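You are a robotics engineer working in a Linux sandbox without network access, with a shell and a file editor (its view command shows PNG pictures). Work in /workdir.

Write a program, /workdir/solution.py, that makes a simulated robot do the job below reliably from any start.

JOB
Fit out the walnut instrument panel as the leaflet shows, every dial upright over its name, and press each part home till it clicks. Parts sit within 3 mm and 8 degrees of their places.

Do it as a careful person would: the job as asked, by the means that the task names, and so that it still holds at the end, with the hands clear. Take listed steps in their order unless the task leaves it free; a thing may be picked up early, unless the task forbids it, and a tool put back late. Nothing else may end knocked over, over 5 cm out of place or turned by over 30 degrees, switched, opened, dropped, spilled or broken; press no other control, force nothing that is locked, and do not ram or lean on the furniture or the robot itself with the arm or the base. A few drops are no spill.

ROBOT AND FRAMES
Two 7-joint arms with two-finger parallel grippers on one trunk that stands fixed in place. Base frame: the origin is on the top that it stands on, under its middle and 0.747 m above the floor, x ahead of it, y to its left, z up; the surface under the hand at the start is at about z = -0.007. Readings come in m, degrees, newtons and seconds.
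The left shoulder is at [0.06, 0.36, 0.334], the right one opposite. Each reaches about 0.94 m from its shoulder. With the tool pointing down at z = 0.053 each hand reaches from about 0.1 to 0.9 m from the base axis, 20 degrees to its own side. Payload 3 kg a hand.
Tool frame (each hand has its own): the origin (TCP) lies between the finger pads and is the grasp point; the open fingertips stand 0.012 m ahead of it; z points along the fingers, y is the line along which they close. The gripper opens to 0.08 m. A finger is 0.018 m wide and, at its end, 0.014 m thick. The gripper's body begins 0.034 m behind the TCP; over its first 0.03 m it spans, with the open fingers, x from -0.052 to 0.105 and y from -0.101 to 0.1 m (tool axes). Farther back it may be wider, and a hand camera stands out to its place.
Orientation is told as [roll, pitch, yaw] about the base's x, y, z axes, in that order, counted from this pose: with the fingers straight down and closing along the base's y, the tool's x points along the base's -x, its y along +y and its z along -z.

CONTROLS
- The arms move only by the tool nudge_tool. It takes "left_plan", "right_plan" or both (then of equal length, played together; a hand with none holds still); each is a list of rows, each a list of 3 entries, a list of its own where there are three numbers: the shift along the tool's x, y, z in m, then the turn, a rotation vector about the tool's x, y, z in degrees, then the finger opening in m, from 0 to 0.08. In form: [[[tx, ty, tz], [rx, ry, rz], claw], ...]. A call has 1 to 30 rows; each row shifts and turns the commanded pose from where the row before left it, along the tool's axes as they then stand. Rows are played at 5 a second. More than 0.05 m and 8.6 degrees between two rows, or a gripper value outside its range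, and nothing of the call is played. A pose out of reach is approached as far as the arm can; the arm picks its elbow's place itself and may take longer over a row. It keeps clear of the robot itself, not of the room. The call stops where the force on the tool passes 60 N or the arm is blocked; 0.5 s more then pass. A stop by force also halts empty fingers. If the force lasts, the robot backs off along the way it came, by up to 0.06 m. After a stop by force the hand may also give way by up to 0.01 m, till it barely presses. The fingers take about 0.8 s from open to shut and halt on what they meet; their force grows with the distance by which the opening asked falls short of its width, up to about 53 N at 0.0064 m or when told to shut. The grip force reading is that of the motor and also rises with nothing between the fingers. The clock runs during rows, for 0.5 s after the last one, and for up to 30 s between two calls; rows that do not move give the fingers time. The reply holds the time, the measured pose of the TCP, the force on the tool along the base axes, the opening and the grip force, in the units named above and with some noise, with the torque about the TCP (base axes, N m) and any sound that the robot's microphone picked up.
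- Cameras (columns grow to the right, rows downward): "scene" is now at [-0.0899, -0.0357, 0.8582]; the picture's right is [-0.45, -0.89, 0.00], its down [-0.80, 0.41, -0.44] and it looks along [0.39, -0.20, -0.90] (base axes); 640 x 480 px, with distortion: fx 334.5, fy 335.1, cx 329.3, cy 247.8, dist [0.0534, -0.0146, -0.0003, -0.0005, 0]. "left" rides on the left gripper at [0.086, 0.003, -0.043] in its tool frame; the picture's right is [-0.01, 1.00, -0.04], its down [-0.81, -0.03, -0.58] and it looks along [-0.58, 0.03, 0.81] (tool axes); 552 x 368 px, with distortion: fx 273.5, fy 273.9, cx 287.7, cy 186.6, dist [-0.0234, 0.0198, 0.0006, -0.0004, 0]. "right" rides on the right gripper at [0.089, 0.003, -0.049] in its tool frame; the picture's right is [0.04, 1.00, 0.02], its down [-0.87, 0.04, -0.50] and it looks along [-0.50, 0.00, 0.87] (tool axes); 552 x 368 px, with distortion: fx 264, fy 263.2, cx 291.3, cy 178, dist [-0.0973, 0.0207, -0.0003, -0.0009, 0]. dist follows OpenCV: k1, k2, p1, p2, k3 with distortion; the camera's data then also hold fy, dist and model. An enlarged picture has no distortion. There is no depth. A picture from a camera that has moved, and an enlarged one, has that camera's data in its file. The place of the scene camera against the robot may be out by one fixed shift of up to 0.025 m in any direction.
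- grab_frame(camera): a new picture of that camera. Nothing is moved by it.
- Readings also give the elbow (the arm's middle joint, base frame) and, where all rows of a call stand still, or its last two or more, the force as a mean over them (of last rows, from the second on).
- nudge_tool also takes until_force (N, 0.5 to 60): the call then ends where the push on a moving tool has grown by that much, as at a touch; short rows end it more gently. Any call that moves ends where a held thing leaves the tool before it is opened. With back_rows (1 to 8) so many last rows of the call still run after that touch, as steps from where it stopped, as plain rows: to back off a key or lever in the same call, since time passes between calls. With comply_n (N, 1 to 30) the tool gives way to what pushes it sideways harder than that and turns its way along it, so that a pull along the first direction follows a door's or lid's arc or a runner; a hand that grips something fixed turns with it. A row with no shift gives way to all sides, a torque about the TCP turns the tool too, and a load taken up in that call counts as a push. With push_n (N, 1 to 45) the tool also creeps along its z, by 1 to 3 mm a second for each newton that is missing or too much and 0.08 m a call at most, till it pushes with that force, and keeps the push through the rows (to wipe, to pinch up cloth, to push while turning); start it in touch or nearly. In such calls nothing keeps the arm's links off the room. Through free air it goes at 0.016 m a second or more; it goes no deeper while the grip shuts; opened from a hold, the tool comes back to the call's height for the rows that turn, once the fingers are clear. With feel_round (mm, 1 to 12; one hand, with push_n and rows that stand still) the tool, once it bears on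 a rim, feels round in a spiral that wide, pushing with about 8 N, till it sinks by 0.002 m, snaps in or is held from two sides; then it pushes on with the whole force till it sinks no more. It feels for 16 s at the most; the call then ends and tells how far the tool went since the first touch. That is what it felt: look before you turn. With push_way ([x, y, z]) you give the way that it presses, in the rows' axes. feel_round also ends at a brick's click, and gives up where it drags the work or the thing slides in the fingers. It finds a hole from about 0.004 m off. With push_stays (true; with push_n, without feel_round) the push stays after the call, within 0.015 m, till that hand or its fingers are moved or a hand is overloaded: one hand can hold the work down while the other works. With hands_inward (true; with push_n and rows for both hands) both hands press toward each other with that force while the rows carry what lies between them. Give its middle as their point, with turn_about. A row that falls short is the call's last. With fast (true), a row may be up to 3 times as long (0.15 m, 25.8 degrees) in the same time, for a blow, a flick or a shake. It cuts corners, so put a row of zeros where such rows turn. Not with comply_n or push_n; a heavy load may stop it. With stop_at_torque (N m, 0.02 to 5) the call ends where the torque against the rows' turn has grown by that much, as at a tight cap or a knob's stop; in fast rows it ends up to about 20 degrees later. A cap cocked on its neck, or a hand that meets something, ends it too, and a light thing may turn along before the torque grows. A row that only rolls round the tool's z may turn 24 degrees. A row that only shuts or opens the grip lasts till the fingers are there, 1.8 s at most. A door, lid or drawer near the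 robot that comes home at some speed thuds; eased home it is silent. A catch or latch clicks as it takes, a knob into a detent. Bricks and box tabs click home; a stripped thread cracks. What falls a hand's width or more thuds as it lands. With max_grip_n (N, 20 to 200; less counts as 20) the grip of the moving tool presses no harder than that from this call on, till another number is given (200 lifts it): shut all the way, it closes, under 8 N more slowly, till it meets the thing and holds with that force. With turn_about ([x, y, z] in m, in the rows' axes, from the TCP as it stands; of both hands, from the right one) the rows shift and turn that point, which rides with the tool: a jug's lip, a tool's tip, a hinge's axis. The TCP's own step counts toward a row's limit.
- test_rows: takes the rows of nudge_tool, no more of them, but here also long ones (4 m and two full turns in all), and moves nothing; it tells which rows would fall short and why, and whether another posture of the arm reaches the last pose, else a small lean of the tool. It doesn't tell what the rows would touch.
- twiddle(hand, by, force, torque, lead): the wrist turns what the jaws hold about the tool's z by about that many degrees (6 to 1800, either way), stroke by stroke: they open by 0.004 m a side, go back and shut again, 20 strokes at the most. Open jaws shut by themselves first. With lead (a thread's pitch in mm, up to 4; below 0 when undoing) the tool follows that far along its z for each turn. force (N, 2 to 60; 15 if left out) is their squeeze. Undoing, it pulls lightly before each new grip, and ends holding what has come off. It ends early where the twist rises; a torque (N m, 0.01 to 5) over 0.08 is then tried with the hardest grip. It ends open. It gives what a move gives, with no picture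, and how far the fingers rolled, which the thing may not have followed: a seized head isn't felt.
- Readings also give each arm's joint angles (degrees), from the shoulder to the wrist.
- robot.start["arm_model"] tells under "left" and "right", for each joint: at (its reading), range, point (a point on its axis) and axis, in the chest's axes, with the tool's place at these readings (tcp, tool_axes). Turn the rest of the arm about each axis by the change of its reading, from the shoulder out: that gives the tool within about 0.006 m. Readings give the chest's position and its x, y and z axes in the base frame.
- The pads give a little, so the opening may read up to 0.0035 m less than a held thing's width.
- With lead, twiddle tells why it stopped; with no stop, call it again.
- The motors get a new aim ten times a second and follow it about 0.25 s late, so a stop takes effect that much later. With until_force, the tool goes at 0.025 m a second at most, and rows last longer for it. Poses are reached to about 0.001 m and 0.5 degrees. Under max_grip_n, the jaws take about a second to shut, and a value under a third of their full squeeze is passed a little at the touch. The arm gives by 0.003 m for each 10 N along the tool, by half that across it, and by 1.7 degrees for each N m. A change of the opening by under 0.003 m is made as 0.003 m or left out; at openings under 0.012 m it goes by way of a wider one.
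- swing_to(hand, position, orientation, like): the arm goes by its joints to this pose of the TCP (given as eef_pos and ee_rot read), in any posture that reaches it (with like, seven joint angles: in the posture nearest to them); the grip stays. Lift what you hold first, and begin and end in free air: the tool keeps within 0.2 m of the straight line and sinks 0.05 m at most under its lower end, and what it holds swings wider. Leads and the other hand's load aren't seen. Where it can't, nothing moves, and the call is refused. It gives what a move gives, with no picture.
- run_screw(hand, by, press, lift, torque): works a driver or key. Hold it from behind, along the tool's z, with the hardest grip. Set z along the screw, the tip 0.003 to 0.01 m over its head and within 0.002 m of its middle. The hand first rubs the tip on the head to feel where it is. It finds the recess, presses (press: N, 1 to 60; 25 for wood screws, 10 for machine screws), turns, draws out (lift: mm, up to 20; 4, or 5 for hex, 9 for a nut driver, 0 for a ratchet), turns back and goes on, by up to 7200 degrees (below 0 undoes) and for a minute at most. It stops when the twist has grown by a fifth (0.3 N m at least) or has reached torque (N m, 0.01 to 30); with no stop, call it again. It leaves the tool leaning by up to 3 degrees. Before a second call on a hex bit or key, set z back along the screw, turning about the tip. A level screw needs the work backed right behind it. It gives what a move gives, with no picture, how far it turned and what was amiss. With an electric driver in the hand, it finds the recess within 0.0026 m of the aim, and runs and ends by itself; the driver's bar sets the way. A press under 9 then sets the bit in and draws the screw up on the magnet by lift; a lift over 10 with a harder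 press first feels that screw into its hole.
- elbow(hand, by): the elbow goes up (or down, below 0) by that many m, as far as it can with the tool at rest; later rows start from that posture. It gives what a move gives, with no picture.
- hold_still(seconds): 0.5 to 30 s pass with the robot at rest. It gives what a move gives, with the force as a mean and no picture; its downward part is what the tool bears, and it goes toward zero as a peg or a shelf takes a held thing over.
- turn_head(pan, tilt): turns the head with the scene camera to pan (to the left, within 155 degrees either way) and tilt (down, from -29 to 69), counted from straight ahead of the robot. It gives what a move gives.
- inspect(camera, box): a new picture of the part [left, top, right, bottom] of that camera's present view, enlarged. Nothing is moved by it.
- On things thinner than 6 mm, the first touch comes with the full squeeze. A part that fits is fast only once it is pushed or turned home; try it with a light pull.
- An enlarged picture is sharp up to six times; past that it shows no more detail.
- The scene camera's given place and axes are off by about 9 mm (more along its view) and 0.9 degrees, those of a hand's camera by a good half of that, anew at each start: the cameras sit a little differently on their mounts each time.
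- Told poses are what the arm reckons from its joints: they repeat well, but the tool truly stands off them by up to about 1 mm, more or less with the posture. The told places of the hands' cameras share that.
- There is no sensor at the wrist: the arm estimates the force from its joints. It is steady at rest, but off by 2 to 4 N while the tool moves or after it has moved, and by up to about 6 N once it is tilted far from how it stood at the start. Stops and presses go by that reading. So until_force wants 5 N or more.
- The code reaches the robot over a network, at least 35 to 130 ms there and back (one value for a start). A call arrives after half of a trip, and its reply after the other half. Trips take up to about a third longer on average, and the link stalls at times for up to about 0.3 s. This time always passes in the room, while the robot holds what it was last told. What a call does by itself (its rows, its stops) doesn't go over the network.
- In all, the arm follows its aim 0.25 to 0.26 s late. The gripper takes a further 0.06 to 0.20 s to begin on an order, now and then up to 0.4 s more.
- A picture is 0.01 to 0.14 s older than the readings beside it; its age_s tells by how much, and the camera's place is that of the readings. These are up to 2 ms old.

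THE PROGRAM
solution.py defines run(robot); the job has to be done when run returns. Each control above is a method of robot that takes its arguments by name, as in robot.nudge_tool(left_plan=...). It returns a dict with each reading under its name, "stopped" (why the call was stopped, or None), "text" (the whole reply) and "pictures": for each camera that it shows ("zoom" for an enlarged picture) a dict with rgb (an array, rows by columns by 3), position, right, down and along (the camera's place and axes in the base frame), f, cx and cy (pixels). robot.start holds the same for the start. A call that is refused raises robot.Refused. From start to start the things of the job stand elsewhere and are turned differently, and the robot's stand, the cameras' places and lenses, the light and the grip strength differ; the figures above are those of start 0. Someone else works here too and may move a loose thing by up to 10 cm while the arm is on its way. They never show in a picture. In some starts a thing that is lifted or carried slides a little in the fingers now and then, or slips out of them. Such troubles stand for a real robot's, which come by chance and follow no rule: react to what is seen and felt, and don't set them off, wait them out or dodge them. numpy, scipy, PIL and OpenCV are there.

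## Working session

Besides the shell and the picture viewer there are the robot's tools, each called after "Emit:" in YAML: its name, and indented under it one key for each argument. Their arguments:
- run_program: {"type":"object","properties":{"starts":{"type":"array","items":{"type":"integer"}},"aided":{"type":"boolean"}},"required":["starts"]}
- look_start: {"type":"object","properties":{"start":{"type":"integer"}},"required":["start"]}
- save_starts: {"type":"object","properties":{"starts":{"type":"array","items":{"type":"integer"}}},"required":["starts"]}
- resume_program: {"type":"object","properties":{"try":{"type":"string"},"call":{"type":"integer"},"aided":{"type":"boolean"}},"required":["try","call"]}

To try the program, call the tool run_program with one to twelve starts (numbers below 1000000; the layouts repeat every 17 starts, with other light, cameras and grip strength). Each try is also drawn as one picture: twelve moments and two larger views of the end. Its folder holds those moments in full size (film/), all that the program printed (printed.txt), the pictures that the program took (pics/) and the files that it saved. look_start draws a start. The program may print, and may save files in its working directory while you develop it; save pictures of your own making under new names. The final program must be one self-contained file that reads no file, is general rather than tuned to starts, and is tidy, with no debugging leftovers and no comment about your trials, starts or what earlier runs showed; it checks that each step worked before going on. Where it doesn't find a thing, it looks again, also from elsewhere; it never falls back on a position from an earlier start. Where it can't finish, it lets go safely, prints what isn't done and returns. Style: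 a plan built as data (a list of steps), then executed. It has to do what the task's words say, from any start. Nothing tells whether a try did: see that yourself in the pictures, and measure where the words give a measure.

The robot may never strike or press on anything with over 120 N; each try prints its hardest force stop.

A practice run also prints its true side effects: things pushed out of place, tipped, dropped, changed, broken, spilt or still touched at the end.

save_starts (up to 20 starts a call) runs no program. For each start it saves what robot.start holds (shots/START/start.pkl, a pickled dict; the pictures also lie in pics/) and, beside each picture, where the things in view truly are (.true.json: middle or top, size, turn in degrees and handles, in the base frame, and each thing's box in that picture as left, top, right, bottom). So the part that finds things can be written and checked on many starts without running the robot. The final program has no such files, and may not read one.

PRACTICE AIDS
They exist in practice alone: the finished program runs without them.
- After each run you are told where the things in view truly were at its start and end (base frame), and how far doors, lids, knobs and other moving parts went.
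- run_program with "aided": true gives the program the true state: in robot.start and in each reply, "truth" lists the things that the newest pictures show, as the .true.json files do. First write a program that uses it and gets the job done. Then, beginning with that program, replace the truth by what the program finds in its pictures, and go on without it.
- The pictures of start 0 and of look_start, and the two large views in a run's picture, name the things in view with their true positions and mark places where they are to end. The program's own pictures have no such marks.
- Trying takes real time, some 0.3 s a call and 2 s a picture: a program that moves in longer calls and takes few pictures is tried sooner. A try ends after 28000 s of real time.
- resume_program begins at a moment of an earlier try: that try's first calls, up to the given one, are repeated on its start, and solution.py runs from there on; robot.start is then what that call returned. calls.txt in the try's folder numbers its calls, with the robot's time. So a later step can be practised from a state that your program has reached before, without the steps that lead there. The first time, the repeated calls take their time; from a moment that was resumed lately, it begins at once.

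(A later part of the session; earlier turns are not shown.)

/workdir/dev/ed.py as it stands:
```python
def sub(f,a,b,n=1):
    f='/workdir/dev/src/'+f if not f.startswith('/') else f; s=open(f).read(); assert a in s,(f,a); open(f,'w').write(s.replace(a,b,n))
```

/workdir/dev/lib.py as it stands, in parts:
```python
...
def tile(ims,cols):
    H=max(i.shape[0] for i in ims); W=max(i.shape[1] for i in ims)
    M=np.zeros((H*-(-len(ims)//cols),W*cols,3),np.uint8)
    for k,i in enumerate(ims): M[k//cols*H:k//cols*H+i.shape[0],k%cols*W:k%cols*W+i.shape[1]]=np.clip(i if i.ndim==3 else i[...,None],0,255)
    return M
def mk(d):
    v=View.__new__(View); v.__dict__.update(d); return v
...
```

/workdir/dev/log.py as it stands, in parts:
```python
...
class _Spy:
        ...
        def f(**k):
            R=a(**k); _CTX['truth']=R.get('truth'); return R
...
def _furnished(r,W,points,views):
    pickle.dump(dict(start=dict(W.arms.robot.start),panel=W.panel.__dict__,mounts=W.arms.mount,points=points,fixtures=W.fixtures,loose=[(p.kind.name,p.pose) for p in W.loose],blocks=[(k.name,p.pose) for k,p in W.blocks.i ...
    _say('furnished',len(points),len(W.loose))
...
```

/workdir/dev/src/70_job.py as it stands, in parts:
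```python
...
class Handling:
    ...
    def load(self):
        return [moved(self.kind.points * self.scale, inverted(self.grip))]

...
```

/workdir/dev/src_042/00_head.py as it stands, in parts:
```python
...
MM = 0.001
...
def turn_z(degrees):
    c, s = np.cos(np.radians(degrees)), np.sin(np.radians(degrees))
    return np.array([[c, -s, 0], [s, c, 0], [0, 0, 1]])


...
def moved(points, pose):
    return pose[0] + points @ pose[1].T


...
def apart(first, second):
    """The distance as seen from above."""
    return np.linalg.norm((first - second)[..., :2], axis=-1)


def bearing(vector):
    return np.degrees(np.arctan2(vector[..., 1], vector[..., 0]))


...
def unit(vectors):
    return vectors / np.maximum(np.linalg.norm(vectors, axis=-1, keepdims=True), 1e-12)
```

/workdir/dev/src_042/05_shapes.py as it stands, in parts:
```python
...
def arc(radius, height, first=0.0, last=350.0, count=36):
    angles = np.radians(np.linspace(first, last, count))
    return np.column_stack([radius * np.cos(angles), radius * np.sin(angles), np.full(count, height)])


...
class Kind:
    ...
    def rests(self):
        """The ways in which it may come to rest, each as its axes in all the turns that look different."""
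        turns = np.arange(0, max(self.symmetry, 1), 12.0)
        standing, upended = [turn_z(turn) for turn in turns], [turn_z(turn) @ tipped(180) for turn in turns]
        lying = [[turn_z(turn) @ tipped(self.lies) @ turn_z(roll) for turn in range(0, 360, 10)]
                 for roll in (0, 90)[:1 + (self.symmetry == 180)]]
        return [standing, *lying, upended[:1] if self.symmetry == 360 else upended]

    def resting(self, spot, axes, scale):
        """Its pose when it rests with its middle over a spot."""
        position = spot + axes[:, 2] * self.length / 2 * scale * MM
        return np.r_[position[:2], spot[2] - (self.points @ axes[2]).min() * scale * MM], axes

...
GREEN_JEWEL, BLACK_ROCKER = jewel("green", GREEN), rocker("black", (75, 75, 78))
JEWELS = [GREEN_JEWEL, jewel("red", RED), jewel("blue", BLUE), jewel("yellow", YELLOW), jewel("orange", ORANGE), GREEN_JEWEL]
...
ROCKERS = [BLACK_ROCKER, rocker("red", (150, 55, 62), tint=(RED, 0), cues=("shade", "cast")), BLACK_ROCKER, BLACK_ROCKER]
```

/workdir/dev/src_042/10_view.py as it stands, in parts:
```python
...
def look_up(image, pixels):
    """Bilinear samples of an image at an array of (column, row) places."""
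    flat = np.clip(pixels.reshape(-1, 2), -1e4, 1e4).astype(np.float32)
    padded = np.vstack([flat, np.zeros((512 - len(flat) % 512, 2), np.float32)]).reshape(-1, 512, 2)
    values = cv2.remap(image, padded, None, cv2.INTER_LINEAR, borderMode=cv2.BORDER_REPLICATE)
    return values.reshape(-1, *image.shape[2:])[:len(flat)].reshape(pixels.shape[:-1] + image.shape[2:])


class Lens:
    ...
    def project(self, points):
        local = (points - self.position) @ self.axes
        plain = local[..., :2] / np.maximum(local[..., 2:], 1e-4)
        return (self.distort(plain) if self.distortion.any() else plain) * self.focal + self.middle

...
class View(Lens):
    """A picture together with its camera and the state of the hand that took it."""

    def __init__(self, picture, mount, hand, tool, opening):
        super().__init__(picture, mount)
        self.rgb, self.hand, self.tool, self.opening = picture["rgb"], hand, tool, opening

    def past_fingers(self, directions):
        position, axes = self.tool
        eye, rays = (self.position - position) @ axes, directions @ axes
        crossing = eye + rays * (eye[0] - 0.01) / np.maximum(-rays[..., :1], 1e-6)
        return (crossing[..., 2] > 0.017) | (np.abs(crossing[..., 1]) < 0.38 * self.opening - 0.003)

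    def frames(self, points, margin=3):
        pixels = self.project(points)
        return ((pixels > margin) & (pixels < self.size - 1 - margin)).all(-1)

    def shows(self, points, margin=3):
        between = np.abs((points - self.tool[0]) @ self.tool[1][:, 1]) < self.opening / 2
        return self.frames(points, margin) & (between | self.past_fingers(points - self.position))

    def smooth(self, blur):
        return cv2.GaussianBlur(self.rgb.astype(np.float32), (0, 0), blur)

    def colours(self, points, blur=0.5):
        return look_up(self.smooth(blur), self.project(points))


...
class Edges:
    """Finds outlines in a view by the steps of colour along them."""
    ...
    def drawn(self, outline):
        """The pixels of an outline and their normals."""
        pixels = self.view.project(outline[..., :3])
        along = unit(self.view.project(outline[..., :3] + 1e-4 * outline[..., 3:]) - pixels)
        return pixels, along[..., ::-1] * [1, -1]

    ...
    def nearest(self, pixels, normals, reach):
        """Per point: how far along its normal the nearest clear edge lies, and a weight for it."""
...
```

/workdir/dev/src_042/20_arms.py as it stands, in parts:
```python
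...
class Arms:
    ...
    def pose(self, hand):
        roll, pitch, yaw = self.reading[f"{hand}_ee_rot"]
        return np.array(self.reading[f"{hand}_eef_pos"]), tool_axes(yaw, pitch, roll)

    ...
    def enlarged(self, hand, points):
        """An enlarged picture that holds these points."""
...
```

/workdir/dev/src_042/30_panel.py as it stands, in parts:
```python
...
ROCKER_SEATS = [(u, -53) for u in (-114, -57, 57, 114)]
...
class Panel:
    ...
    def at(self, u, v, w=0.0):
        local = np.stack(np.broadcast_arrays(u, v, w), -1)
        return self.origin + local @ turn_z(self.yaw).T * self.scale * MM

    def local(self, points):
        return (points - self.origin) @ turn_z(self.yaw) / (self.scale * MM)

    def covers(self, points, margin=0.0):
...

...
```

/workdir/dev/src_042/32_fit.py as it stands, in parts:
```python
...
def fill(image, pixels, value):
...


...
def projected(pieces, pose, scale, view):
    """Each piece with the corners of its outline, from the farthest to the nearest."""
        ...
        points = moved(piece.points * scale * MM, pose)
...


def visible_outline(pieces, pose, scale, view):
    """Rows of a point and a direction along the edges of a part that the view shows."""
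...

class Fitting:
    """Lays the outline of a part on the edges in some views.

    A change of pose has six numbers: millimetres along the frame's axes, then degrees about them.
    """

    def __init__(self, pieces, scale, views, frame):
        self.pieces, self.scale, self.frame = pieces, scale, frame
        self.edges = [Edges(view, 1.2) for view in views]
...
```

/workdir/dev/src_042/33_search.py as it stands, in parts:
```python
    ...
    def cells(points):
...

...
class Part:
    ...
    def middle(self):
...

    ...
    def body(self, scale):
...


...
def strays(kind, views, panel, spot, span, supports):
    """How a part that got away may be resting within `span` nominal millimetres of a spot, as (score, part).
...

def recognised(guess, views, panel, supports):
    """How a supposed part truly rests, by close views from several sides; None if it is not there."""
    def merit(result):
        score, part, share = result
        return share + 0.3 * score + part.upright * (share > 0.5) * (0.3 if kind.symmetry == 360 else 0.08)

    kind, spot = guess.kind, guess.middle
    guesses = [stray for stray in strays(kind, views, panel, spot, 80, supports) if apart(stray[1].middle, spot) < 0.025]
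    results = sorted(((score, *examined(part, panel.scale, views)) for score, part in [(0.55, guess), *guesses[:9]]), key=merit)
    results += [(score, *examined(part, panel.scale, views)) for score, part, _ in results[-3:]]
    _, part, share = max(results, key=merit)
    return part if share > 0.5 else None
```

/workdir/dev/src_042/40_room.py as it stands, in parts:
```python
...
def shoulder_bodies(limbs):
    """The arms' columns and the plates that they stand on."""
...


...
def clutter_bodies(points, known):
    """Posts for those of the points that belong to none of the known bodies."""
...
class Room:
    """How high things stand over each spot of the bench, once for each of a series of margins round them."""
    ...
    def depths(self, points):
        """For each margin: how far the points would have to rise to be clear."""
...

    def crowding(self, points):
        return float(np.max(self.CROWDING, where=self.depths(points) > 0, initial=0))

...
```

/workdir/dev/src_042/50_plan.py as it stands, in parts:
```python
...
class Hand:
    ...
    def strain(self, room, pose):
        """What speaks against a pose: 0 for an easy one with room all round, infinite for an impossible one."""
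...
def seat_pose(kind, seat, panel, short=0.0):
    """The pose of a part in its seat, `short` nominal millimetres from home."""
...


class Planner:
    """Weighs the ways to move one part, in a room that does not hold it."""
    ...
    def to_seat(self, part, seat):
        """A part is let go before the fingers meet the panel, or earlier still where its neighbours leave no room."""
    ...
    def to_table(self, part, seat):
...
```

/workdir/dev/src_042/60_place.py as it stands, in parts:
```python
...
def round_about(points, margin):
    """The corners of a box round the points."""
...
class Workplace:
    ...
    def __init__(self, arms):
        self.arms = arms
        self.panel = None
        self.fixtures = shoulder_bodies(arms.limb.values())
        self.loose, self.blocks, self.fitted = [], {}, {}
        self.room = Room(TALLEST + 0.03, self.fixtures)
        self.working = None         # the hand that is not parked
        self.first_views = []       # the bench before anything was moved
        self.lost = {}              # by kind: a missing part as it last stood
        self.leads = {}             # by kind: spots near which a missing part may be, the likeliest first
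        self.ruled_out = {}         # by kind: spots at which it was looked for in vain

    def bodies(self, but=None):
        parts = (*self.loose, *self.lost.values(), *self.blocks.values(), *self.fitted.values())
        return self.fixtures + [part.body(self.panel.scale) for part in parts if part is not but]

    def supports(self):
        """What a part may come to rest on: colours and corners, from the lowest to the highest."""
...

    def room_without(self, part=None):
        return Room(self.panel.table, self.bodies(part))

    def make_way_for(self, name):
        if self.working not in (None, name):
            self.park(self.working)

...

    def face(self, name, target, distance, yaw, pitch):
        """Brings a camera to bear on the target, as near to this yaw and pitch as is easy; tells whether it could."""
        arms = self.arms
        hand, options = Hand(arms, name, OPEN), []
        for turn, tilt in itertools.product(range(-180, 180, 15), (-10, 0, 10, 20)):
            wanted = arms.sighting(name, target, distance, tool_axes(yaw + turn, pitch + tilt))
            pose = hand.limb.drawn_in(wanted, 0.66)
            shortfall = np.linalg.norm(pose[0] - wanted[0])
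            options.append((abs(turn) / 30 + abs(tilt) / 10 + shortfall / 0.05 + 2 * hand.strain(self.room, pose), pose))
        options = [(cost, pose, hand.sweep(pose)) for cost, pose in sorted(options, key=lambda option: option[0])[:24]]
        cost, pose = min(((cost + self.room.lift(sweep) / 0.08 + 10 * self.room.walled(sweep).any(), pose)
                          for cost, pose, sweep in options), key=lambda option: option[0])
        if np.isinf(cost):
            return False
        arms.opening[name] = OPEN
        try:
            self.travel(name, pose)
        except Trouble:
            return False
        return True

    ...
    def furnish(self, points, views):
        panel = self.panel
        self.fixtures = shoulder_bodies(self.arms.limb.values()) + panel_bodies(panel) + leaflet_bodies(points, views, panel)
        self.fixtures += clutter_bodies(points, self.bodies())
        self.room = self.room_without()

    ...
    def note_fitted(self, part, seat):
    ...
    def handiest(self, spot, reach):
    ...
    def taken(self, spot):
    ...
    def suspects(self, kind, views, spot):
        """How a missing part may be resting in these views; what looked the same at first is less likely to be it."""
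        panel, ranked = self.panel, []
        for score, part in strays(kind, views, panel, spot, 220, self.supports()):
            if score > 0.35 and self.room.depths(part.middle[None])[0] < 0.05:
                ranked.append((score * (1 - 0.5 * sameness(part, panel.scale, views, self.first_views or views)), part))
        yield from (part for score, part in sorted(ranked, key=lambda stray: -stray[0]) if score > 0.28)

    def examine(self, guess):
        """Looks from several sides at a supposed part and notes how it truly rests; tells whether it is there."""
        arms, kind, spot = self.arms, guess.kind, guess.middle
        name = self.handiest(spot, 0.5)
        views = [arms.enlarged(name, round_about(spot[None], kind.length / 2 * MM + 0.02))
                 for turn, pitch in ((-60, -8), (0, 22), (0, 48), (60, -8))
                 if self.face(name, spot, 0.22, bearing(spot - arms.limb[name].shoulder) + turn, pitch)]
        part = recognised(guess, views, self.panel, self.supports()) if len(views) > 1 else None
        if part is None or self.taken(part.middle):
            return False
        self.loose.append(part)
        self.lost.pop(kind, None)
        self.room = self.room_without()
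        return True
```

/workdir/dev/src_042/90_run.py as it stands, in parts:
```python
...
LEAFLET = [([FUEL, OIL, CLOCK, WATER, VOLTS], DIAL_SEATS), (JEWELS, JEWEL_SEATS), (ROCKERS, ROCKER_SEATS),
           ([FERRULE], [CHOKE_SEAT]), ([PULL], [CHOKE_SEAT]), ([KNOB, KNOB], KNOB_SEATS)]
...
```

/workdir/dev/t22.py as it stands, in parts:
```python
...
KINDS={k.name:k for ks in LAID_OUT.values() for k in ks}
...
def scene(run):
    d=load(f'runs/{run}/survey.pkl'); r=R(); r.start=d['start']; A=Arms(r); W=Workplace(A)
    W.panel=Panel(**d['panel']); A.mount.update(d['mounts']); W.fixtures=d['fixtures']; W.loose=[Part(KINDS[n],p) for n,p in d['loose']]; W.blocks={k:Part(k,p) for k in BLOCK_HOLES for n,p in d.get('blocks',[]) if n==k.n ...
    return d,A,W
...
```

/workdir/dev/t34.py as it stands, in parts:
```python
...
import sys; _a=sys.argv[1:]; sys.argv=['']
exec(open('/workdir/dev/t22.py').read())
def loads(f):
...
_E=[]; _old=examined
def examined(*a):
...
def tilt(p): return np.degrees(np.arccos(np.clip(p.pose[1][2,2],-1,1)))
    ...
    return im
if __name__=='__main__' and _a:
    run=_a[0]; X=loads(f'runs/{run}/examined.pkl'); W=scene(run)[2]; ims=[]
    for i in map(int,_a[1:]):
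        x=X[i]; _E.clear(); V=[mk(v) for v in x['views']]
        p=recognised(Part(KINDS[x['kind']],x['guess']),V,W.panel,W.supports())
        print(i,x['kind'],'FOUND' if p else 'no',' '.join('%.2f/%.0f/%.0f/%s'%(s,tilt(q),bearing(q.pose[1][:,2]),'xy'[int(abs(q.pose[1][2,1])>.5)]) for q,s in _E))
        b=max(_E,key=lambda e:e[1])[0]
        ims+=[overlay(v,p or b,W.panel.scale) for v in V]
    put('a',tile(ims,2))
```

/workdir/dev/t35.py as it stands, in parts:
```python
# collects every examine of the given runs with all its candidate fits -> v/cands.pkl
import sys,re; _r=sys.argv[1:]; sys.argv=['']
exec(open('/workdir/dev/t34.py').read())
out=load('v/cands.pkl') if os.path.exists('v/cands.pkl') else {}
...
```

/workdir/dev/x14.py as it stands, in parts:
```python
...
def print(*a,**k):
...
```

```bash
cd /workdir && cat > dev/t36.py <<'EOF'
import sys,re; _r=sys.argv[1:]; sys.argv=['']
exec(open('/workdir/dev/t34.py').read())
C=load('v/cands.pkl')
def in_sight(room,points,eye):
    rays=points[:,None]+unit(eye-points)[:,None]*np.arange(0.012,0.16,0.004)[:,None]
    return (room.layers[0][room.cells(rays.reshape(-1,3))].reshape(rays.shape[:2])<rays[...,2]).all(1)
def plain_share(part,scale,views,room,tol=2.0):
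    hits=[]; cols=[]
    for view in views:
        edges,outline=Edges(view,1.2),visible_outline(part.kind.pieces,part.pose,scale,view)
        outline=outline[in_sight(room,outline[:,:3],view.position)]
        if len(outline)<5: continue
        drawing=np.full(view.rgb.shape,255,np.uint8)
        for piece,points in projected(part.kind.pieces,part.pose,scale,view): fill(drawing,view.project(points),piece.colour)
        pixels,normals=edges.drawn(outline)
        plain=np.abs(look_up(drawing,pixels+2*normals)-look_up(drawing,pixels-2*normals).astype(int)).max(1)>40
        if not plain.any(): continue
        o,w=edges.nearest(pixels[plain],normals[plain],4)
        hits+=list((w>0.15)&(np.abs(o)<tol))
    return np.mean(hits) if len(hits)>40 else 0
if __name__=='__main__':
  cur=None
  for (run,i),c in sorted(C.items()):
    if run!=cur:
        cur=run; W=scene(run)[2]; X=loads(f'runs/{run}/examined.pkl'); room=Room(W.panel.table,W.fixtures)
    V=[mk(v) for v in X[i]['views']]; k=KINDS[c['kind']]
    r=sorted([(plain_share(Part(k,p),W.panel.scale,V,room),s,tilt(Part(k,p))) for p,s in sorted(c['cands'],key=lambda e:-e[1])[:7]],reverse=True)
    o=[]
    for e in r:
        if all(abs(e[2]-f[2])>20 for f in o): o.append(e)
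    print(run[1:3],run[9:],i,c['kind'][:12],'F' if c['found'] else '-',' '.join('%.2f(%.2f)/%.0f'%e for e in o[:2]).replace('0.','.'),'|',re.sub(r' yaw \S+|dash |warning ','',c['truth'])[:44],flush=True)
EOF
time python3 dev/t36.py
```

```text
40 29 0 water gauge F .82(.63)/0 .29(.23)/85 | water gauge d[-1 -1 22] tilt 0
40 29 1 fuel gauge F .88(.57)/0 .53(.66)/180 | fuel gauge d[-1 -0 21] tilt 0
40 29 2 clock F .75(.67)/83 .24(.20)/180 | clock d[1 -2 42] tilt 83
40 29 3 clock F .83(.78)/0 .56(.67)/180 | clock d[-0 -0 29] tilt 0
40 29 4 clock - .29(.24)/93 | orange jewel d[-24 48 -35] tilt 80
40 29 5 clock - .20(.14)/92 | green jewel d[-51 -17 -14] tilt 0
40 29 6 clock - .18(.15)/97 | green jewel d[-49 -63 -14] tilt 0
40 29 7 clock - .22(.18)/89 | orange jewel d[13 36 -35] tilt 80
40 29 8 orange jewel F .86(.80)/80 | orange jewel d[-6 -8 -3] tilt 80
40 29 9 clock - .42(.29)/95 | red rocker d[-54 6 6] tilt 0
40 29 10 red rocker F .81(.74)/0 .53(.38)/180 | red rocker d[-0 0 17] tilt 0
40 29 11 black rocker F .74(.76)/0 .54(.57)/180 | black rocker d[-0 1 17] tilt 0
40 29 12 clock F .85(.78)/0 .57(.68)/180 | clock d[-0 -0 29] tilt 0
40 29 13 black rocker F .56(.53)/0 .33(.33)/180 | black rocker d[1 1 17] tilt 0
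40 29 14 black rocker F .70(.70)/0 .55(.40)/84 | black rocker d[-14 7 18] tilt 0
40 29 15 choke ferrul - .25(.16)/68 .02(.23)/180 | cream choke pull d[36 34 4] tilt 0
40 29 16 choke ferrul - .36(.28)/79 | yellow jewel d[47 16 4] tilt 0
40 29 17 choke ferrul F .82(.70)/76 | green jewel d[-21 -24 4] tilt 0
40 29 18 black rocker - .40(.35)/85 .26(.24)/180 | blue jewel d[9 -8 -3] tilt 0
40 29 19 black rocker - .35(.28)/84 | yellow jewel d[41 14 -3] tilt 0
40 29 20 choke ferrul - .26(.17)/180 .24(.20)/78 | yellow jewel d[46 80 4] tilt 0
40 29 21 black rocker - .34(.26)/85 | green jewel d[9 5 -3] tilt 0
40 29 22 choke ferrul - .25(.26)/180 .25(.20)/74 | green jewel d[46 11 2] tilt 0
40 29 23 choke ferrul - .88(.36)/74 .69(.30)/180 | water gauge d[-161 -39 76] tilt 0
40 29 24 choke ferrul - .17(.14)/79 .06(.11)/180 | orange jewel d[25 88 -19] tilt 80
40 29 25 choke ferrul - .33(.26)/76 | black rocker d[3 3 25] tilt 0
40 29 26 choke pull F .93(.91)/0 .57(.59)/180 | cream choke pull d[-1 0 25] tilt 0
40 29 27 choke ferrul - .32(.24)/79 | black rocker d[-159 -55 25] tilt 0
40 29 28 knob F .73(.67)/85 | black rocker d[-156 -55 27] tilt 0
40 29 29 knob F .83(.73)/0 .65(.50)/180 | black rocker d[4 -132 25] tilt 0
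41 46 0 water gauge F .80(.64)/0 | water gauge d[-0 0 23] tilt 0
41 46 1 water gauge F .80(.65)/0 | water gauge d[-0 0 23] tilt 0
41 46 2 fuel gauge F .68(.59)/80 .29(.23)/180 | fuel gauge d[-1 0 46] tilt 80
41 46 3 fuel gauge F .75(.58)/0 .36(.47)/180 | fuel gauge d[1 1 14] tilt 0
41 47 0 black rocker F .76(.73)/0 .41(.31)/81 | black rocker d[1 -1 17] tilt 0
41 48 0 water gauge F .84(.70)/0 .30(.24)/87 | water gauge d[-0 -1 23] tilt 0
41 48 1 black rocker F .79(.70)/0 .47(.35)/87 | black rocker d[-1 -1 17] tilt 0
41 49 0 fuel gauge F .82(.60)/0 .47(.61)/180 | fuel gauge d[-1 -1 20] tilt 0
41 50 0 water gauge F .77(.72)/0 .30(.26)/84 | water gauge d[-0 0 22] tilt 0
41 50 1 knob F .81(.71)/0 .71(.63)/180 | volt gauge d[-166 210 74] tilt 0
42 48 0 volts gauge F .82(.68)/0 .43(.39)/180 | volt gauge d[-1 -0 27] tilt 0
42 48 1 red rocker F .70(.69)/0 .59(.55)/180 | red rocker d[-0 -0 17] tilt 0
42 48 2 black rocker F .89(.69)/0 .42(.28)/87 | black rocker d[-1 1 17] tilt 0
42 49 0 red rocker F .74(.70)/0 .38(.37)/180 | red rocker d[-3 -3 17] tilt 0
43 51 0 green jewel F .88(.87)/0 .50(.41)/72 | green jewel d[-2 1 18] tilt 0
43 51 1 blue jewel F .82(.75)/0 .45(.38)/76 | blue jewel d[-2 1 18] tilt 0
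43 51 2 black rocker F .75(.67)/0 .51(.37)/79 | black rocker d[-1 1 18] tilt 0
43 52 0 fuel gauge F .81(.63)/0 .43(.50)/180 | fuel gauge d[0 -1 21] tilt 0
43 52 1 black rocker F .83(.77)/0 .59(.63)/180 | black rocker d[1 -0 17] tilt 0
43 54 0 black rocker F .91(.73)/0 .45(.29)/82 | black rocker d[1 -5 17] tilt 0
43 54 1 black rocker F .90(.80)/0 .55(.37)/81 | black rocker d[-3 -1 17] tilt 0
43 55 0 red rocker F .85(.83)/0 .57(.45)/180 | red rocker d[-0 -0 17] tilt 0
43 56 0 black rocker F .87(.77)/0 .62(.54)/180 | black rocker d[-0 -1 17] tilt 0
43 56 1 choke ferrul F .87(.78)/78 .34(.35)/180 | green jewel d[50 -74 74] tilt 0
43 56 2 choke ferrul F .74(.63)/77 | green jewel d[-162 256 74] tilt 0
43 57 0 black rocker F .90(.78)/0 .45(.36)/86 | black rocker d[-0 -0 18] tilt 0
43 58 0 oil gauge F .82(.57)/0 | oil gauge d[-1 -1 25] tilt 0
43 58 1 oil gauge F .82(.58)/0 | oil gauge d[-0 -1 25] tilt 0
43 58 2 red rocker F .80(.76)/0 .45(.47)/180 | red rocker d[-0 -0 17] tilt 0
43 60 0 black rocker F .69(.66)/0 .34(.29)/82 | black rocker d[-0 -0 17] tilt 0
45 55 0 clock F .83(.81)/0 .52(.66)/180 | clock d[-1 -1 29] tilt 0
45 55 1 red rocker F .84(.72)/0 .51(.41)/180 | red rocker d[-5 -0 17] tilt 0
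45 55 2 black rocker - .40(.31)/81 | black rocker d[-1 -3 22] tilt 81
45 55 3 black rocker - .29(.15)/86 | black rocker d[-13 7 22] tilt 81
45 55 4 black rocker - .39(.31)/11 .33(.29)/84 | black rocker d[-122 -135 18] tilt 81
45 55 5 black rocker F .82(.78)/0 .62(.51)/180 | black rocker d[-18 7 18] tilt 0
45 55 6 black rocker - .38(.25)/82 .26(.23)/180 | green jewel d[11 8 -3] tilt 0
45 55 7 black rocker - .25(.20)/80 .17(.18)/180 | blue jewel d[11 -2 -3] tilt 0
45 55 8 black rocker - .28(.21)/80 | green jewel d[12 5 -3] tilt 0
45 55 9 black rocker - .37(.25)/86 .28(.22)/180 | green jewel d[10 -8 -3] tilt 0
real	0m10.990s
user	0m9.492s
sys	0m1.082s
```

```bash
cd /workdir && cat > /tmp/t.py <<'EOF'
__name__='x'
exec(open('/workdir/dev/t36.py').read())
ims=[]
for run,i in (('045_start55',2),('040_start29',23)):
    W=scene(run)[2]; X=loads(f'runs/{run}/examined.pkl'); room=Room(W.panel.table,W.fixtures); c=C[run,i]
    V=[mk(v) for v in X[i]['views']]; k=KINDS[c['kind']]; s=W.panel.scale
    p=max([Part(k,p) for p,_ in c['cands']],key=lambda p:plain_share(p,s,V,room))
    U=[v for v in V if in_sight(room,p.body(s),v.position).mean()>0.3]
    print(len(U),[round(plain_share(p,s,[v],room),2) for v in V])
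    for n in range(3):
        p,sh=examined(p,s,U); print(sh,tilt(p),p.pose[0],[round(plain_share(p,s,[v],room),2) for v in V])
    for v in V:
        im=np.clip(v.rgb*1.3,0,255).astype(np.uint8); o=visible_outline(k.pieces,p.pose,s,v)[:,:3]
        for q,ok in zip(v.project(o),in_sight(room,o,v.position)): im[int(round(q[1])),int(round(q[0]))]=(255,0,0) if ok else (0,0,255)
        m=np.clip(v.project(p.middle).astype(int),[100,100],[452,272]); ims.append(cv2.resize(im[m[1]-100:m[1]+100,m[0]-100:m[0]+100],None,fx=1.6,fy=1.6))
put('a',tile(ims,4))
EOF
python3 /tmp/t.py
```

```text
3 [np.float64(0.42), np.float64(0.38), 0, np.float64(0.42)]
0.3783783783783784 79.06109785296785 [ 0.3586 -0.1334  0.0161] [np.float64(0.44), np.float64(0.41), 0, np.float64(0.45)]
0.5411311053984575 80.69293340078077 [ 0.3583 -0.1323  0.0163] [np.float64(0.46), np.float64(0.6), 0, np.float64(0.75)]
0.5431145431145431 81.04912118758844 [ 0.3583 -0.1322  0.0162] [np.float64(0.47), np.float64(0.59), 0, np.float64(0.75)]
0 [0, 0, 0, 0]Traceback (most recent call last):
  File "/tmp/t.py", line 11, in <module>
    p,sh=examined(p,s,U); print(sh,tilt(p),p.pose[0],[round(plain_share(p,s,[v],room),2) for v in V])
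         ~~~~~~~~^^^^^^^
  File "<string>", line 11, in examined
  File "/workdir/dev/src/33_search.py", line 129, in examined
    pose, share = measure(kind.pieces, pose, scale, views, reach)
                  ~~~~~~~^^^^^^^^^^^^^^^^^^^^^^^^^^^^^^^^^^^^^^^^
  File "/workdir/dev/src/32_fit.py", line 86, in measure
    stride = max(1.5 * min(view.pixel_size(guess[0]) for view in views) / MM, 0.3, reach[:3].min() / 8)
                       ~~~^^^^^^^^^^^^^^^^^^^^^^^^^^^^^^^^^^^^^^^^^^^^^
ValueError: min() iterable argument is empty
```

View /workdir/v/a.png

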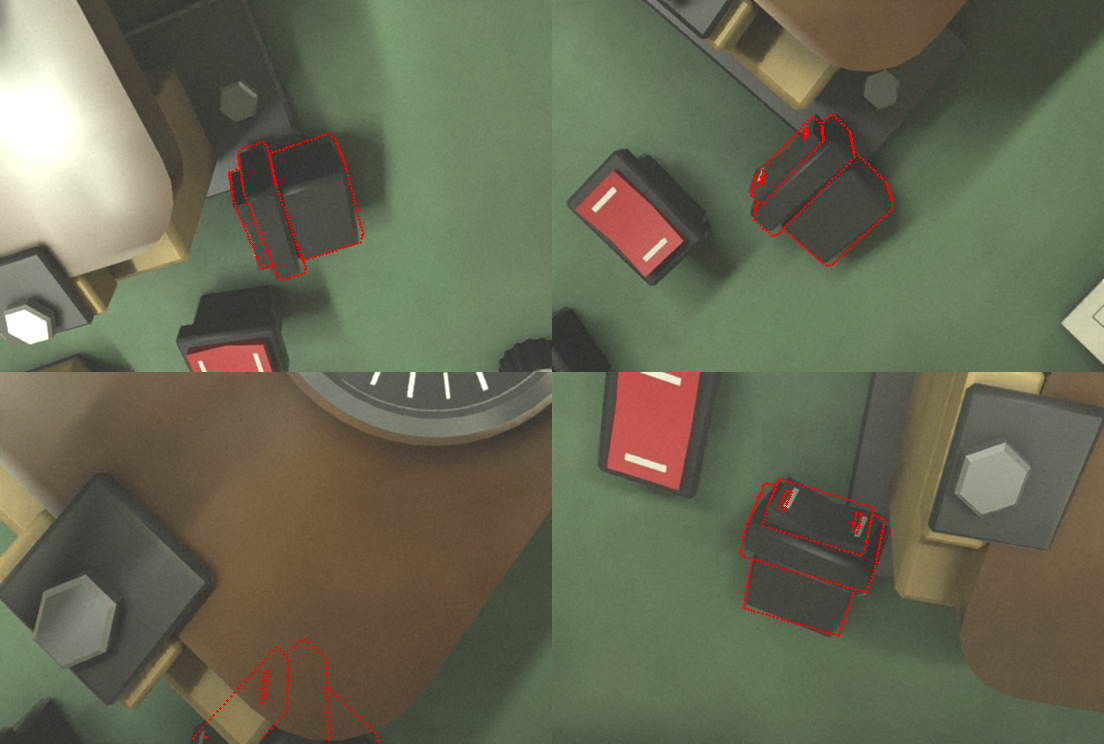

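```bash
cd /workdir && cat > /tmp/e.py <<'EOF'
exec(open('dev/ed.py').read())
sub('10_view.py','''    """A picture together with its camera and the state of the hand that took it."""

''','''    """A picture together with its camera and the state of the hand that took it."""

    room = None     # where given, what stands in it hides what lies behind

''')
sub('10_view.py','''        return self.frames(points, margin) & (between | self.past_fingers(points - self.position))
''','''        unhidden = self.room is None or self.room.in_sight(points, self.position)
        return self.frames(points, margin) & (between | self.past_fingers(points - self.position)) & unhidden
''')
sub('40_room.py','''    def crowding(self, points):''','''    def in_sight(self, points, eye):
        """Which of the points can be seen from there."""
        lines = points[..., None, :] + unit(eye - points)[..., None, :] * np.geomspace(0.012, 0.2, 24)[:, None]
        return (self.layers[0][self.cells(lines.reshape(-1, 3))].reshape(lines.shape[:-1]) < lines[..., 2]).all(-1)

    def crowding(self, points):''')
sub('32_fit.py','''class Fitting:''','''def plain_share(pieces, pose, scale, views):
    """Of a part's edges that ought to stand out, the share that the views show in their places."""
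    found = []
    for view in views:
        edges, drawing = Edges(view, 1.2), np.full(view.rgb.shape, 255, np.float32)
        for piece, points in projected(pieces, pose, scale, view):
            fill(drawing, view.project(points), piece.colour)
        pixels, normals = edges.drawn(visible_outline(pieces, pose, scale, view))
        plain = np.abs(look_up(drawing, pixels + 2 * normals) - look_up(drawing, pixels - 2 * normals)).max(1) > 40
        offsets, weights = edges.nearest(pixels[plain], normals[plain], 4)
        found += list((weights > 0.15) & (np.abs(offsets) < 2))
    girth = np.ptp(np.vstack([piece.points for piece in pieces]), axis=0).sum()
    return sum(found) / max(len(found), 2 * girth)


class Fitting:''')
s=open('dev/src/33_search.py').read()
a=s.index('def recognised(')
s=s[:a]+'''def recognised(guess, views, panel, supports):
    """How a supposed part truly rests, by close views from several sides; None if it is not there."""
    def refined(score, part):
        part, share = examined(part, panel.scale, views)
        return 0.75 * plain_share(kind.pieces, part.pose, panel.scale, views) + 0.25 * share, score, part

    def merit(result):
        return result[0] + 0.15 * result[1]

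    kind, spot, results = guess.kind, guess.middle, []
    guesses = [(0.55, guess)] + [stray for stray in strays(kind, views, panel, spot, 80, supports) if apart(stray[1].middle, spot) < 0.025]
    for count in (10, 3, 2, 1):
        latest = sorted((refined(*guess) for guess in guesses[:count]), key=merit, reverse=True)
        results, guesses = results + latest, [result[1:] for result in latest]
    share, _, part = max(results, key=merit)
    return part if share > 0.5 else None


'''
open('dev/src/33_search.py','w').write(s)
f='60_place.py'
sub(f,'''    def face(self, name, target, distance, yaw, pitch):
        """Brings a camera to bear on the target, as near to this yaw and pitch as is easy; tells whether it could."""
''','''    def face(self, name, target, distance, yaw, pitch, hidden=lambda eye: 0):
        """Brings a camera to bear on the target, as near to this yaw and pitch as is easy; tells whether it could."""
''')
sub(f,'''            options.append((abs(turn) / 30 + abs(tilt) / 10 + shortfall / 0.05 + 2 * hand.strain(self.room, pose), pose))
''','''            cost = abs(turn) / 30 + abs(tilt) / 10 + shortfall / 0.05 + 8 * hidden(moved(arms.eye[name], pose))
            options.append((cost + 2 * hand.strain(self.room, pose), pose))
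''')
sub(f,'''        arms, kind, spot = self.arms, guess.kind, guess.middle
        name = self.handiest(spot, 0.5)
        views = [arms.enlarged(name, round_about(spot[None], kind.length / 2 * MM + 0.02))
                 for turn, pitch in ((-60, -8), (0, 22), (0, 48), (60, -8))
                 if self.face(name, spot, 0.22, bearing(spot - arms.limb[name].shoulder) + turn, pitch)]
''','''        def hidden(eye):
            return 1 - room.in_sight(spot + arc(0.012, 0.005, 0, 315, 8), eye).mean()

        arms, kind, spot = self.arms, guess.kind, guess.middle
        name, room = self.handiest(spot, 0.5), self.room_without(*self.lost.values())
        views = [arms.enlarged(name, round_about(spot[None], kind.length / 2 * MM + 0.02))
                 for turn, pitch in ((-60, -8), (0, 22), (0, 48), (60, -8))
                 if self.face(name, spot, 0.22, bearing(spot - arms.limb[name].shoulder) + turn, pitch, hidden)]
        for view in views:
            view.room = room
''')
sub(f,'''    def bodies(self, but=None):''','''    def bodies(self, but=()):''')
sub(f,"for part in parts if part is not but]","for part in parts if part not in but]")
sub(f,'''    def room_without(self, part=None):
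        return Room(self.panel.table, self.bodies(part))''','''    def room_without(self, *parts):
        return Room(self.panel.table, self.bodies(parts))''')
EOF
python3 /tmp/e.py
cat > dev/t37.py <<'EOF'
import sys,re; _r=sys.argv[1:]; sys.argv=['']
exec(open('/workdir/dev/t34.py').read())
C=load('v/cands.pkl'); cur=None; _P=[]; _op=plain_share
def plain_share(*a):
    r=_op(*a); _P.append(r); return r
for n,((run,i),c) in enumerate(sorted(C.items())):
    if n%2!=int(_r[0]): continue
    if run!=cur:
        cur=run; W=scene(run)[2]; X=loads(f'runs/{run}/examined.pkl'); room=W.room_without(*W.loose)
    V=[mk(v) for v in X[i]['views']]; k=KINDS[c['kind']]; _E.clear(); _P.clear(); t0=time.time()
    for v in V: v.room=room
    p=recognised(Part(k,X[i]['guess']),V,W.panel,W.supports())
    r=sorted([(.75*a+.25*s,tilt(q)) for a,(q,s) in zip(_P,_E)],reverse=True); o=[]
    for e in r:
        if all(abs(e[1]-f[1])>20 for f in o): o.append(e)
    print(run[1:3],run[9:],i,c['kind'][:12],'F%.0f'%tilt(p) if p else '-',' '.join('%.2f/%.0f'%e for e in o[:2]).replace('0.','.'),'| was','F%.0f'%tilt(Part(k,c['found'])) if c['found'] else '-','%.0fs'%(time.time()-t0),flush=True)
EOF
(OMP_NUM_THREADS=1 OPENBLAS_NUM_THREADS=1 python3 dev/t37.py 0 > v/o1.txt 2>&1 & OMP_NUM_THREADS=1 OPENBLAS_NUM_THREADS=1 python3 dev/t37.py 1 > v/o2.txt 2>&1; wait); sort -n v/o1.txt v/o2.txt
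```

```text
Still running in the background as job /tmp/bash_jobs.1000/4a6864c484f6 (pid 10276).
```

```bash
cat /tmp/bash_jobs.1000/4a6864c484f6/std* | cut -c1-150
```

```text
40 29 0 water gauge F0 .77/0 .28/85 | was F0 17s
40 29 1 fuel gauge F0 .81/0 .56/180 | was F0 27s
40 29 10 red rocker F0 .79/0 .50/180 | was F0 20s
40 29 11 black rocker F0 .75/0 .55/180 | was F0 23s
40 29 12 clock F0 .83/0 .60/180 | was F0 15s
40 29 13 black rocker F0 .55/0 .39/83 | was F0 19s
40 29 14 black rocker F0 .70/0 .51/84 | was F0 22s
40 29 15 choke ferrul - .25/66 .13/0 | was - 19s
40 29 16 choke ferrul - .34/79 .19/180 | was - 19s
40 29 17 choke ferrul F76 .81/76 .28/0 | was F76 17s
40 29 18 black rocker - .34/75 .26/180 | was - 20s
40 29 19 black rocker - .33/84 .17/180 | was - 22s
40 29 2 clock F83 .73/83 .23/180 | was F83 18s
40 29 20 choke ferrul - .25/180 .23/78 | was - 19s
40 29 21 black rocker - .34/92 .19/180 | was - 21s
40 29 22 choke ferrul - .25/180 .24/77 | was - 19s
40 29 23 choke ferrul F0 .55/0 .00/77 | was - 3s
40 29 24 choke ferrul - .20/74 .07/0 | was - 20s
40 29 25 choke ferrul - .31/76 .24/180 | was - 18s
40 29 26 choke pull F0 .98/0 .57/180 | was F0 10s
40 29 27 choke ferrul - .33/77 .23/180 | was - 17s
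40 29 28 knob F85 .71/85 .29/180 | was F85 12s
40 29 29 knob F0 .81/0 .61/180 | was F0 15s
40 29 3 clock F0 .82/0 .59/180 | was F0 21s
40 29 4 clock - .28/93 .17/180 | was - 20s
40 29 5 clock - .19/91 | was - 12s
40 29 6 clock - .17/97 | was - 13s
40 29 7 clock - .21/90 .13/180 | was - 19s
40 29 8 orange jewel F80 .84/80 .38/0 | was F80 12s
40 29 9 clock - .32/88 | was - 5s
41 46 0 water gauge F0 .76/0 | was F0 14s
41 46 1 water gauge F0 .76/0 | was F0 17s
41 46 2 fuel gauge F80 .67/80 .27/180 | was F80 24s
41 46 3 fuel gauge F0 .71/0 .39/180 | was F0 25s
41 47 0 black rocker F0 .76/0 .41/180 | was F0 21s
41 48 0 water gauge F0 .80/0 .28/87 | was F0 17s
41 48 1 black rocker F0 .77/0 .45/87 | was F0 20s
41 49 0 fuel gauge F0 .76/0 .51/180 | was F0 26s
41 50 0 water gauge F0 .75/0 .29/84 | was F0 19s
41 50 1 knob F0 .79/0 .69/180 | was F0 13s
42 48 0 volts gauge F0 .79/0 .42/180 | was F0 24s
42 48 1 red rocker F0 .70/0 .58/180 | was F0 21s
42 48 2 black rocker F0 .84/0 .39/87 | was F0 20s
42 49 0 red rocker F0 .73/0 .38/180 | was F0 19s
43 51 0 green jewel F0 .89/0 .48/72 | was F0 10s
43 51 1 blue jewel F0 .82/0 .44/74 | was F0 7s
43 51 2 black rocker F0 .73/0 .48/79 | was F0 20s
43 52 0 fuel gauge F0 .76/0 .45/180 | was F0 23s
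43 52 1 black rocker F0 .82/0 .60/180 | was F0 22s
43 54 0 black rocker F0 .87/0 .41/82 | was F0 22s
43 54 1 black rocker F0 .88/0 .51/81 | was F0 24s
43 55 0 red rocker F0 .85/0 .54/180 | was F0 18s
43 56 0 black rocker F0 .85/0 .60/180 | was F0 23s
43 56 1 choke ferrul F78 .85/78 .34/0 | was F78 15s
43 56 2 choke ferrul F77 .71/77 .34/180 | was F77 14s
43 57 0 black rocker F0 .87/0 .42/86 | was F0 23s
43 58 0 oil gauge F0 .76/0 | was F0 13s
43 58 1 oil gauge F0 .76/0 | was F0 13s
43 58 2 red rocker F0 .79/0 .46/180 | was F0 19s
43 60 0 black rocker F0 .68/0 .33/82 | was F0 18s
45 55 0 clock F0 .83/0 .55/180 | was F0 22s
45 55 1 red rocker F0 .81/0 .49/180 | was F0 21s
45 55 2 black rocker F81 .59/81 .17/180 | was - 17s
45 55 3 black rocker F81 .61/81 .17/180 | was - 16s
45 55 4 black rocker - .35/0 .32/83 | was - 6s
45 55 5 black rocker F0 .81/0 .59/180 | was F0 21s
45 55 6 black rocker - .36/83 .24/180 | was - 20s
45 55 7 black rocker - .24/80 .17/180 | was - 21s
45 55 8 black rocker - .26/77 .18/180 | was - 21s
45 55 9 black rocker - .36/86 .26/180 | was - 22s
```

```bash
cd /workdir && sed -i "s|        p=recognised(Part(KINDS\[x\['kind'\]\],x\['guess'\]),V,W.panel,W.supports())|        for v in V: v.room=W.room_without(*W.loose)\n&|; s|put('a',tile(ims,2))|put('a',cv2.resize(tile(ims,4),None,fx=.5,fy=.5,interpolation=cv2.INTER_AREA))|" dev/t34.py && python3 dev/t34.py 040_start29 23
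```

```text
23 choke ferrule FOUND 0.00/77/-98/x 0.31/0/58/x 0.46/0/-2/x 0.00/77/-98/x 0.47/0/8/x 0.00/77/-98/x 0.46/0/21/x
```

View /workdir/v/a.png

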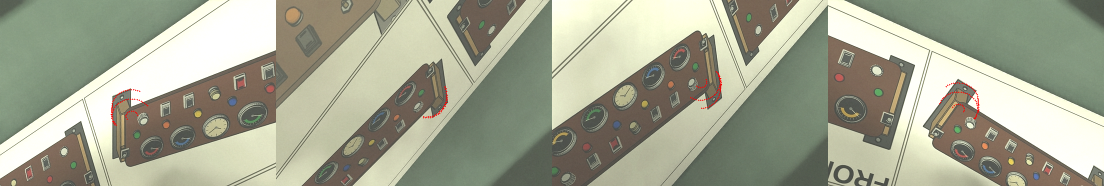

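```bash
cd /workdir && cat > /tmp/e.py <<'EOF'
exec(open('dev/ed.py').read())
f='60_place.py'
sub('32_fit.py','2 * girth)','2.5 * girth)')
sub(f,'''        self.fixtures = shoulder_bodies(arms.limb.values())
''','''        self.fixtures, self.clutter = shoulder_bodies(arms.limb.values()), []
''')
sub(f,'''    def bodies(self, but=()):
''','''    def bodies(self, but=()):
        """The things whose shapes are known."""
''')
sub(f,"Room(self.panel.table, self.bodies(parts))","Room(self.panel.table, self.bodies(parts) + self.clutter)")
sub(f,"self.fixtures += clutter_bodies(points, self.bodies())","self.clutter = clutter_bodies(points, self.bodies())")
sub(f,'''    def make_way_for(self, name):''','''    def solid_room(self):
        """The room with only that in it which is certainly there."""
        return Room(self.panel.table, self.bodies(self.lost.values()))

    def make_way_for(self, name):''')
sub(f,"self.room_without(*self.lost.values())","self.solid_room()")
sub(f,'''        panel, ranked = self.panel, []
''','''        panel, room, ranked = self.panel, self.solid_room(), []
''')
sub(f,"self.room.depths(part.middle[None])[0] < 0.05:","not room.buries(part.middle):")
sub(f,"if part is None or self.taken(part.middle):","if part is None or self.taken(part.middle) or room.buries(part.middle):")
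sub('40_room.py','''    def in_sight(self, points, eye):''','''    def buries(self, point):
        return self.depths(point[None])[0] > 0.012

    def in_sight(self, points, eye):''')
sub('/workdir/dev/log.py',"fixtures=W.fixtures,","fixtures=W.fixtures,clutter=W.clutter,")
sub('/workdir/dev/t22.py',"W.fixtures=d['fixtures'];","W.fixtures=d['fixtures']; W.clutter=d.get('clutter',[]);")
EOF
python3 /tmp/e.py; cat > /tmp/t.py <<'EOF'
import sys; sys.argv=['']
exec(open('/workdir/dev/t34.py').read())
run='045_start55'; d,A,W=scene(run); x=loads(f'runs/{run}/examined.pkl')[2]; V=[mk(v) for v in x['views']]
for kinds,seats in LEAFLET[:2]:
    for k,s in zip(kinds,seats): W.note_fitted(next(p for p in W.loose if p.kind is k),s)
W.loose=[p for p in W.loose if apart(p.pose[0],np.array([.432,-.164,0]))>0.01]
for v in V: v.room=W.solid_room()
p=recognised(Part(BLACK_ROCKER,x['guess']),V,W.panel,W.supports()); print(p.pose[0],tilt(p),W.solid_room().buries(p.middle))
for lab in ('all','alone'):
    if lab=='alone': W.loose=[q for q in W.loose if q.kind not in ROCKERS]
    P=Planner(A,W.room_without(),W.panel,p.kind,True); t0=time.time()
    for w in (P.to_seat(p,ROCKER_SEATS[3]),P.to_table(p,ROCKER_SEATS[3])):
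        print(lab,len(w),[(round(x.cost,1),x.hand,x.hold.rough) for x in w[:3]],time.time()-t0)
EOF
python3 /tmp/t.py
```

```text
[ 0.3583 -0.1322  0.0159] 81.47003204667678 False
all 0 [] 0.1098473072052002
all 0 [] 0.10987472534179688
alone 0 [] 0.28630566596984863
alone 22 [(np.float64(37.7), 'right', True), (np.float64(37.8), 'right', True), (np.float64(38.1), 'left', True)] 0.2863473892211914
```

```bash
cd /workdir; for d in runs/0{23,24,32,33,34,35,36,37,41,42,43,45}_start*; do [ -f $d/log.txt ] && awk -v d=$d '/^==/{k=$2" "$3; g=$0; sub(/.*grip/,"",g); sub(/spin.*/,"",g)} /^   [0-9].*left the tool/{s=$0; sub(/.*stopped in/,"",s); sub(/\(.*/,"",s); print substr(d,6),k,g,$3,$4,$5,$6,s}' $d/log.txt; done; ls -d runs/0{23,24,32,33,34,35,36,37,41,42,43,45}_start* | wc -l
```

```text
023_start2 volts gauge  [30 23 0]  n17 [353.8 112.8 142.3]  row 8 
023_start2 oil gauge  [45 45 0]  n18 [203.8 361.0 167.1]  row 4 
024_start0 black rocker  [90 23 0]  n26 [249.8 68.4 114.2]  row 9 
032_start18 oil gauge  [-165 0 0]  n18 [435.8 92.6 104.4]  row 6 
032_start25 oil gauge  [15 0 0]  n24 [437.5 105.0 129.6]  row 12 
041_start46 water gauge  [105 0 0]  n32 [558.9 428.1 117.8]  row 6 
041_start46 fuel gauge  [15 35 0]  n20 [306.8 283.1 134.1]  row 12 
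041_start50 water gauge  [15 0 0]  n29 [373.3 124.6 106.4]  row 8 
043_start51 black rocker  [0 0 0]  n41 [325.7 -554.4 59.1]  row 4 
043_start52 fuel gauge  [165 0 0]  n18 [332.1 169.4 90.9]  row 5 
043_start56 choke ferrule  [0 30 0]  n26 [240.5 80.3 131.4]  row 14 
043_start58 oil gauge  [0 8 0]  n30 [581.2 354.6 123.4]  row 5 
043_start58 oil gauge  [0 8 0]  n31 [582.6 353.9 130.9]  row 6 
045_start55 black rocker  [90 8 0]  n31 [427.9 -155.7 117.0]  row 6 
38
```

```bash
cd /workdir && cat > dev/t38.py <<'EOF'
# Monte Carlo: can a dropped part be taken again?  usage: seed count
import sys; _r=sys.argv[1:]; sys.argv=['']
exec(open('/workdir/dev/t34.py').read())
RUNS=[d.split('/')[1] for d in sorted(glob.glob('runs/04[13]_start*'))]
STEPS=[(k,s,n) for n,(ks,ss) in enumerate(LEAFLET) for k,s in zip(ks,ss)]
_S={}
def case(seed):
    rng=np.random.default_rng(seed); run=RUNS[seed//12%17]
    if run not in _S: _S.clear(); _S[run]=scene(run); _S['loose']=list(_S[run][2].loose)
    d,A,W=_S[run]; W.loose=list(_S['loose']); W.fitted={}; P=W.panel
    w=np.array([3]*5+[1]*14,float); i=rng.choice(19,p=w/w.sum()); kind,seat,stage=STEPS[i]
    part=[p for p in W.loose if p.kind is kind][-1]; W.loose.remove(part)
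    def fit(k,s): 
        p=next(p for p in W.loose if p.kind is k); W.loose.remove(p); W.fitted[k,s]=Part(k,seat_pose(k,s,P))
    for k,s,n in STEPS[:i]: fit(k,s)
    room=W.room_without()
    while 1:
        t=np.clip(rng.uniform(-.3,1.3),0,1); spot=part.pose[0]*(1-t)+P.at(*seat)*t+rng.normal(0,.035,3)
        r=rng.random(); g=kind.rests[0] if r<.3 and kind.topples>18 else kind.rests[-1] if r<.4 and kind not in JEWELS else kind.rests[1]
        spot[2]=P.origin[2] if P.covers(spot) else P.table
        q=Part(kind,kind.resting(spot,turn_z(P.yaw)@g[rng.integers(len(g))],P.scale)); b=q.body(P.scale); b=q.middle+(b-q.middle)*.85
        if room.depths(np.vstack([b,(b+q.middle)/2]))[0]<0.001: break
    for k,s,n in STEPS[i+1:]:
        if n==stage and apart(P.at(*s),q.middle)>(k.radius+kind.length*.7)*MM: fit(k,s)
    W.loose.append(q); W.room=W.room_without()
    return run,A,W,q,seat
if __name__=='__main__' and _r:
  for seed in range(int(_r[0]),int(_r[0])+int(_r[1])):
    run,A,W,q,seat=case(seed); Pl=Planner(A,W.room_without(q),W.panel,q.kind,True); t0=time.time()
    w=Pl.to_seat(q,seat) or Pl.to_table(q,seat)
    print(seed,run[9:],q.kind.name,'tilt %.0f'%tilt(q),W.panel.local(q.middle).round(),'%.0fs'%(time.time()-t0),'NONE' if not w else ('seat' if w[0].seat else 'rough' if w[0].hold.rough else 'to%.0f'%tilt(Part(q.kind,w[0].goal)))+' %.0f'%w[0].cost,flush=True)
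EOF
export OMP_NUM_THREADS=1 OPENBLAS_NUM_THREADS=1; (timeout 560 python3 dev/t38.py 0 102 > v/o1.txt 2>&1 & timeout 560 python3 dev/t38.py 102 102 > v/o2.txt 2>&1; wait); cat v/o[12].txt | awk '{print ($NF=="NONE")?"NONE":$(NF-1)}' | sort | uniq -c; grep -h "NONE\|rror" v/o[12].txt
```

```text
     12 NONE
     29 rough
     48 seat
     35 to0
      1 to100
      4 to103
      2 to105
      2 to106
      5 to110
      1 to14
      3 to16
      2 to17
      2 to18
      5 to2
      2 to20
      3 to4
      2 to5
      1 to75
      9 to8
     12 to80
      6 to83
      1 to85
      5 to86
      1 to9
      2 to90
      1 to93
      2 to95
      6 to98
6 44 green jewel tilt 80 [  76. -122.  -62.] 0s NONE
34 46 fuel gauge tilt 84 [-163.  132.  -43.] 0s NONE
84 51 black rocker tilt 83 [-146. -131.  -60.] 0s NONE
100 52 black rocker tilt 83 [181. 154. -60.] 0s NONE
101 52 knob tilt 90 [196. 151. -58.] 1s NONE
110 53 choke pull tilt 78 [-180.  148.  -63.] 0s NONE
128 54 orange jewel tilt 80 [256. -45. -62.] 0s NONE
133 55 knob tilt 0 [299.  12. -61.] 3s NONE
145 56 blue jewel tilt 80 [ 359. -144.  -62.] 0s NONE
157 57 clock tilt 86 [-269. -103.  -43.] 0s NONE
160 57 red jewel tilt 80 [ 244. -123.  -62.] 0s NONE
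164 57 fuel gauge tilt 84 [-273.  381.  -43.] 0s NONE
```

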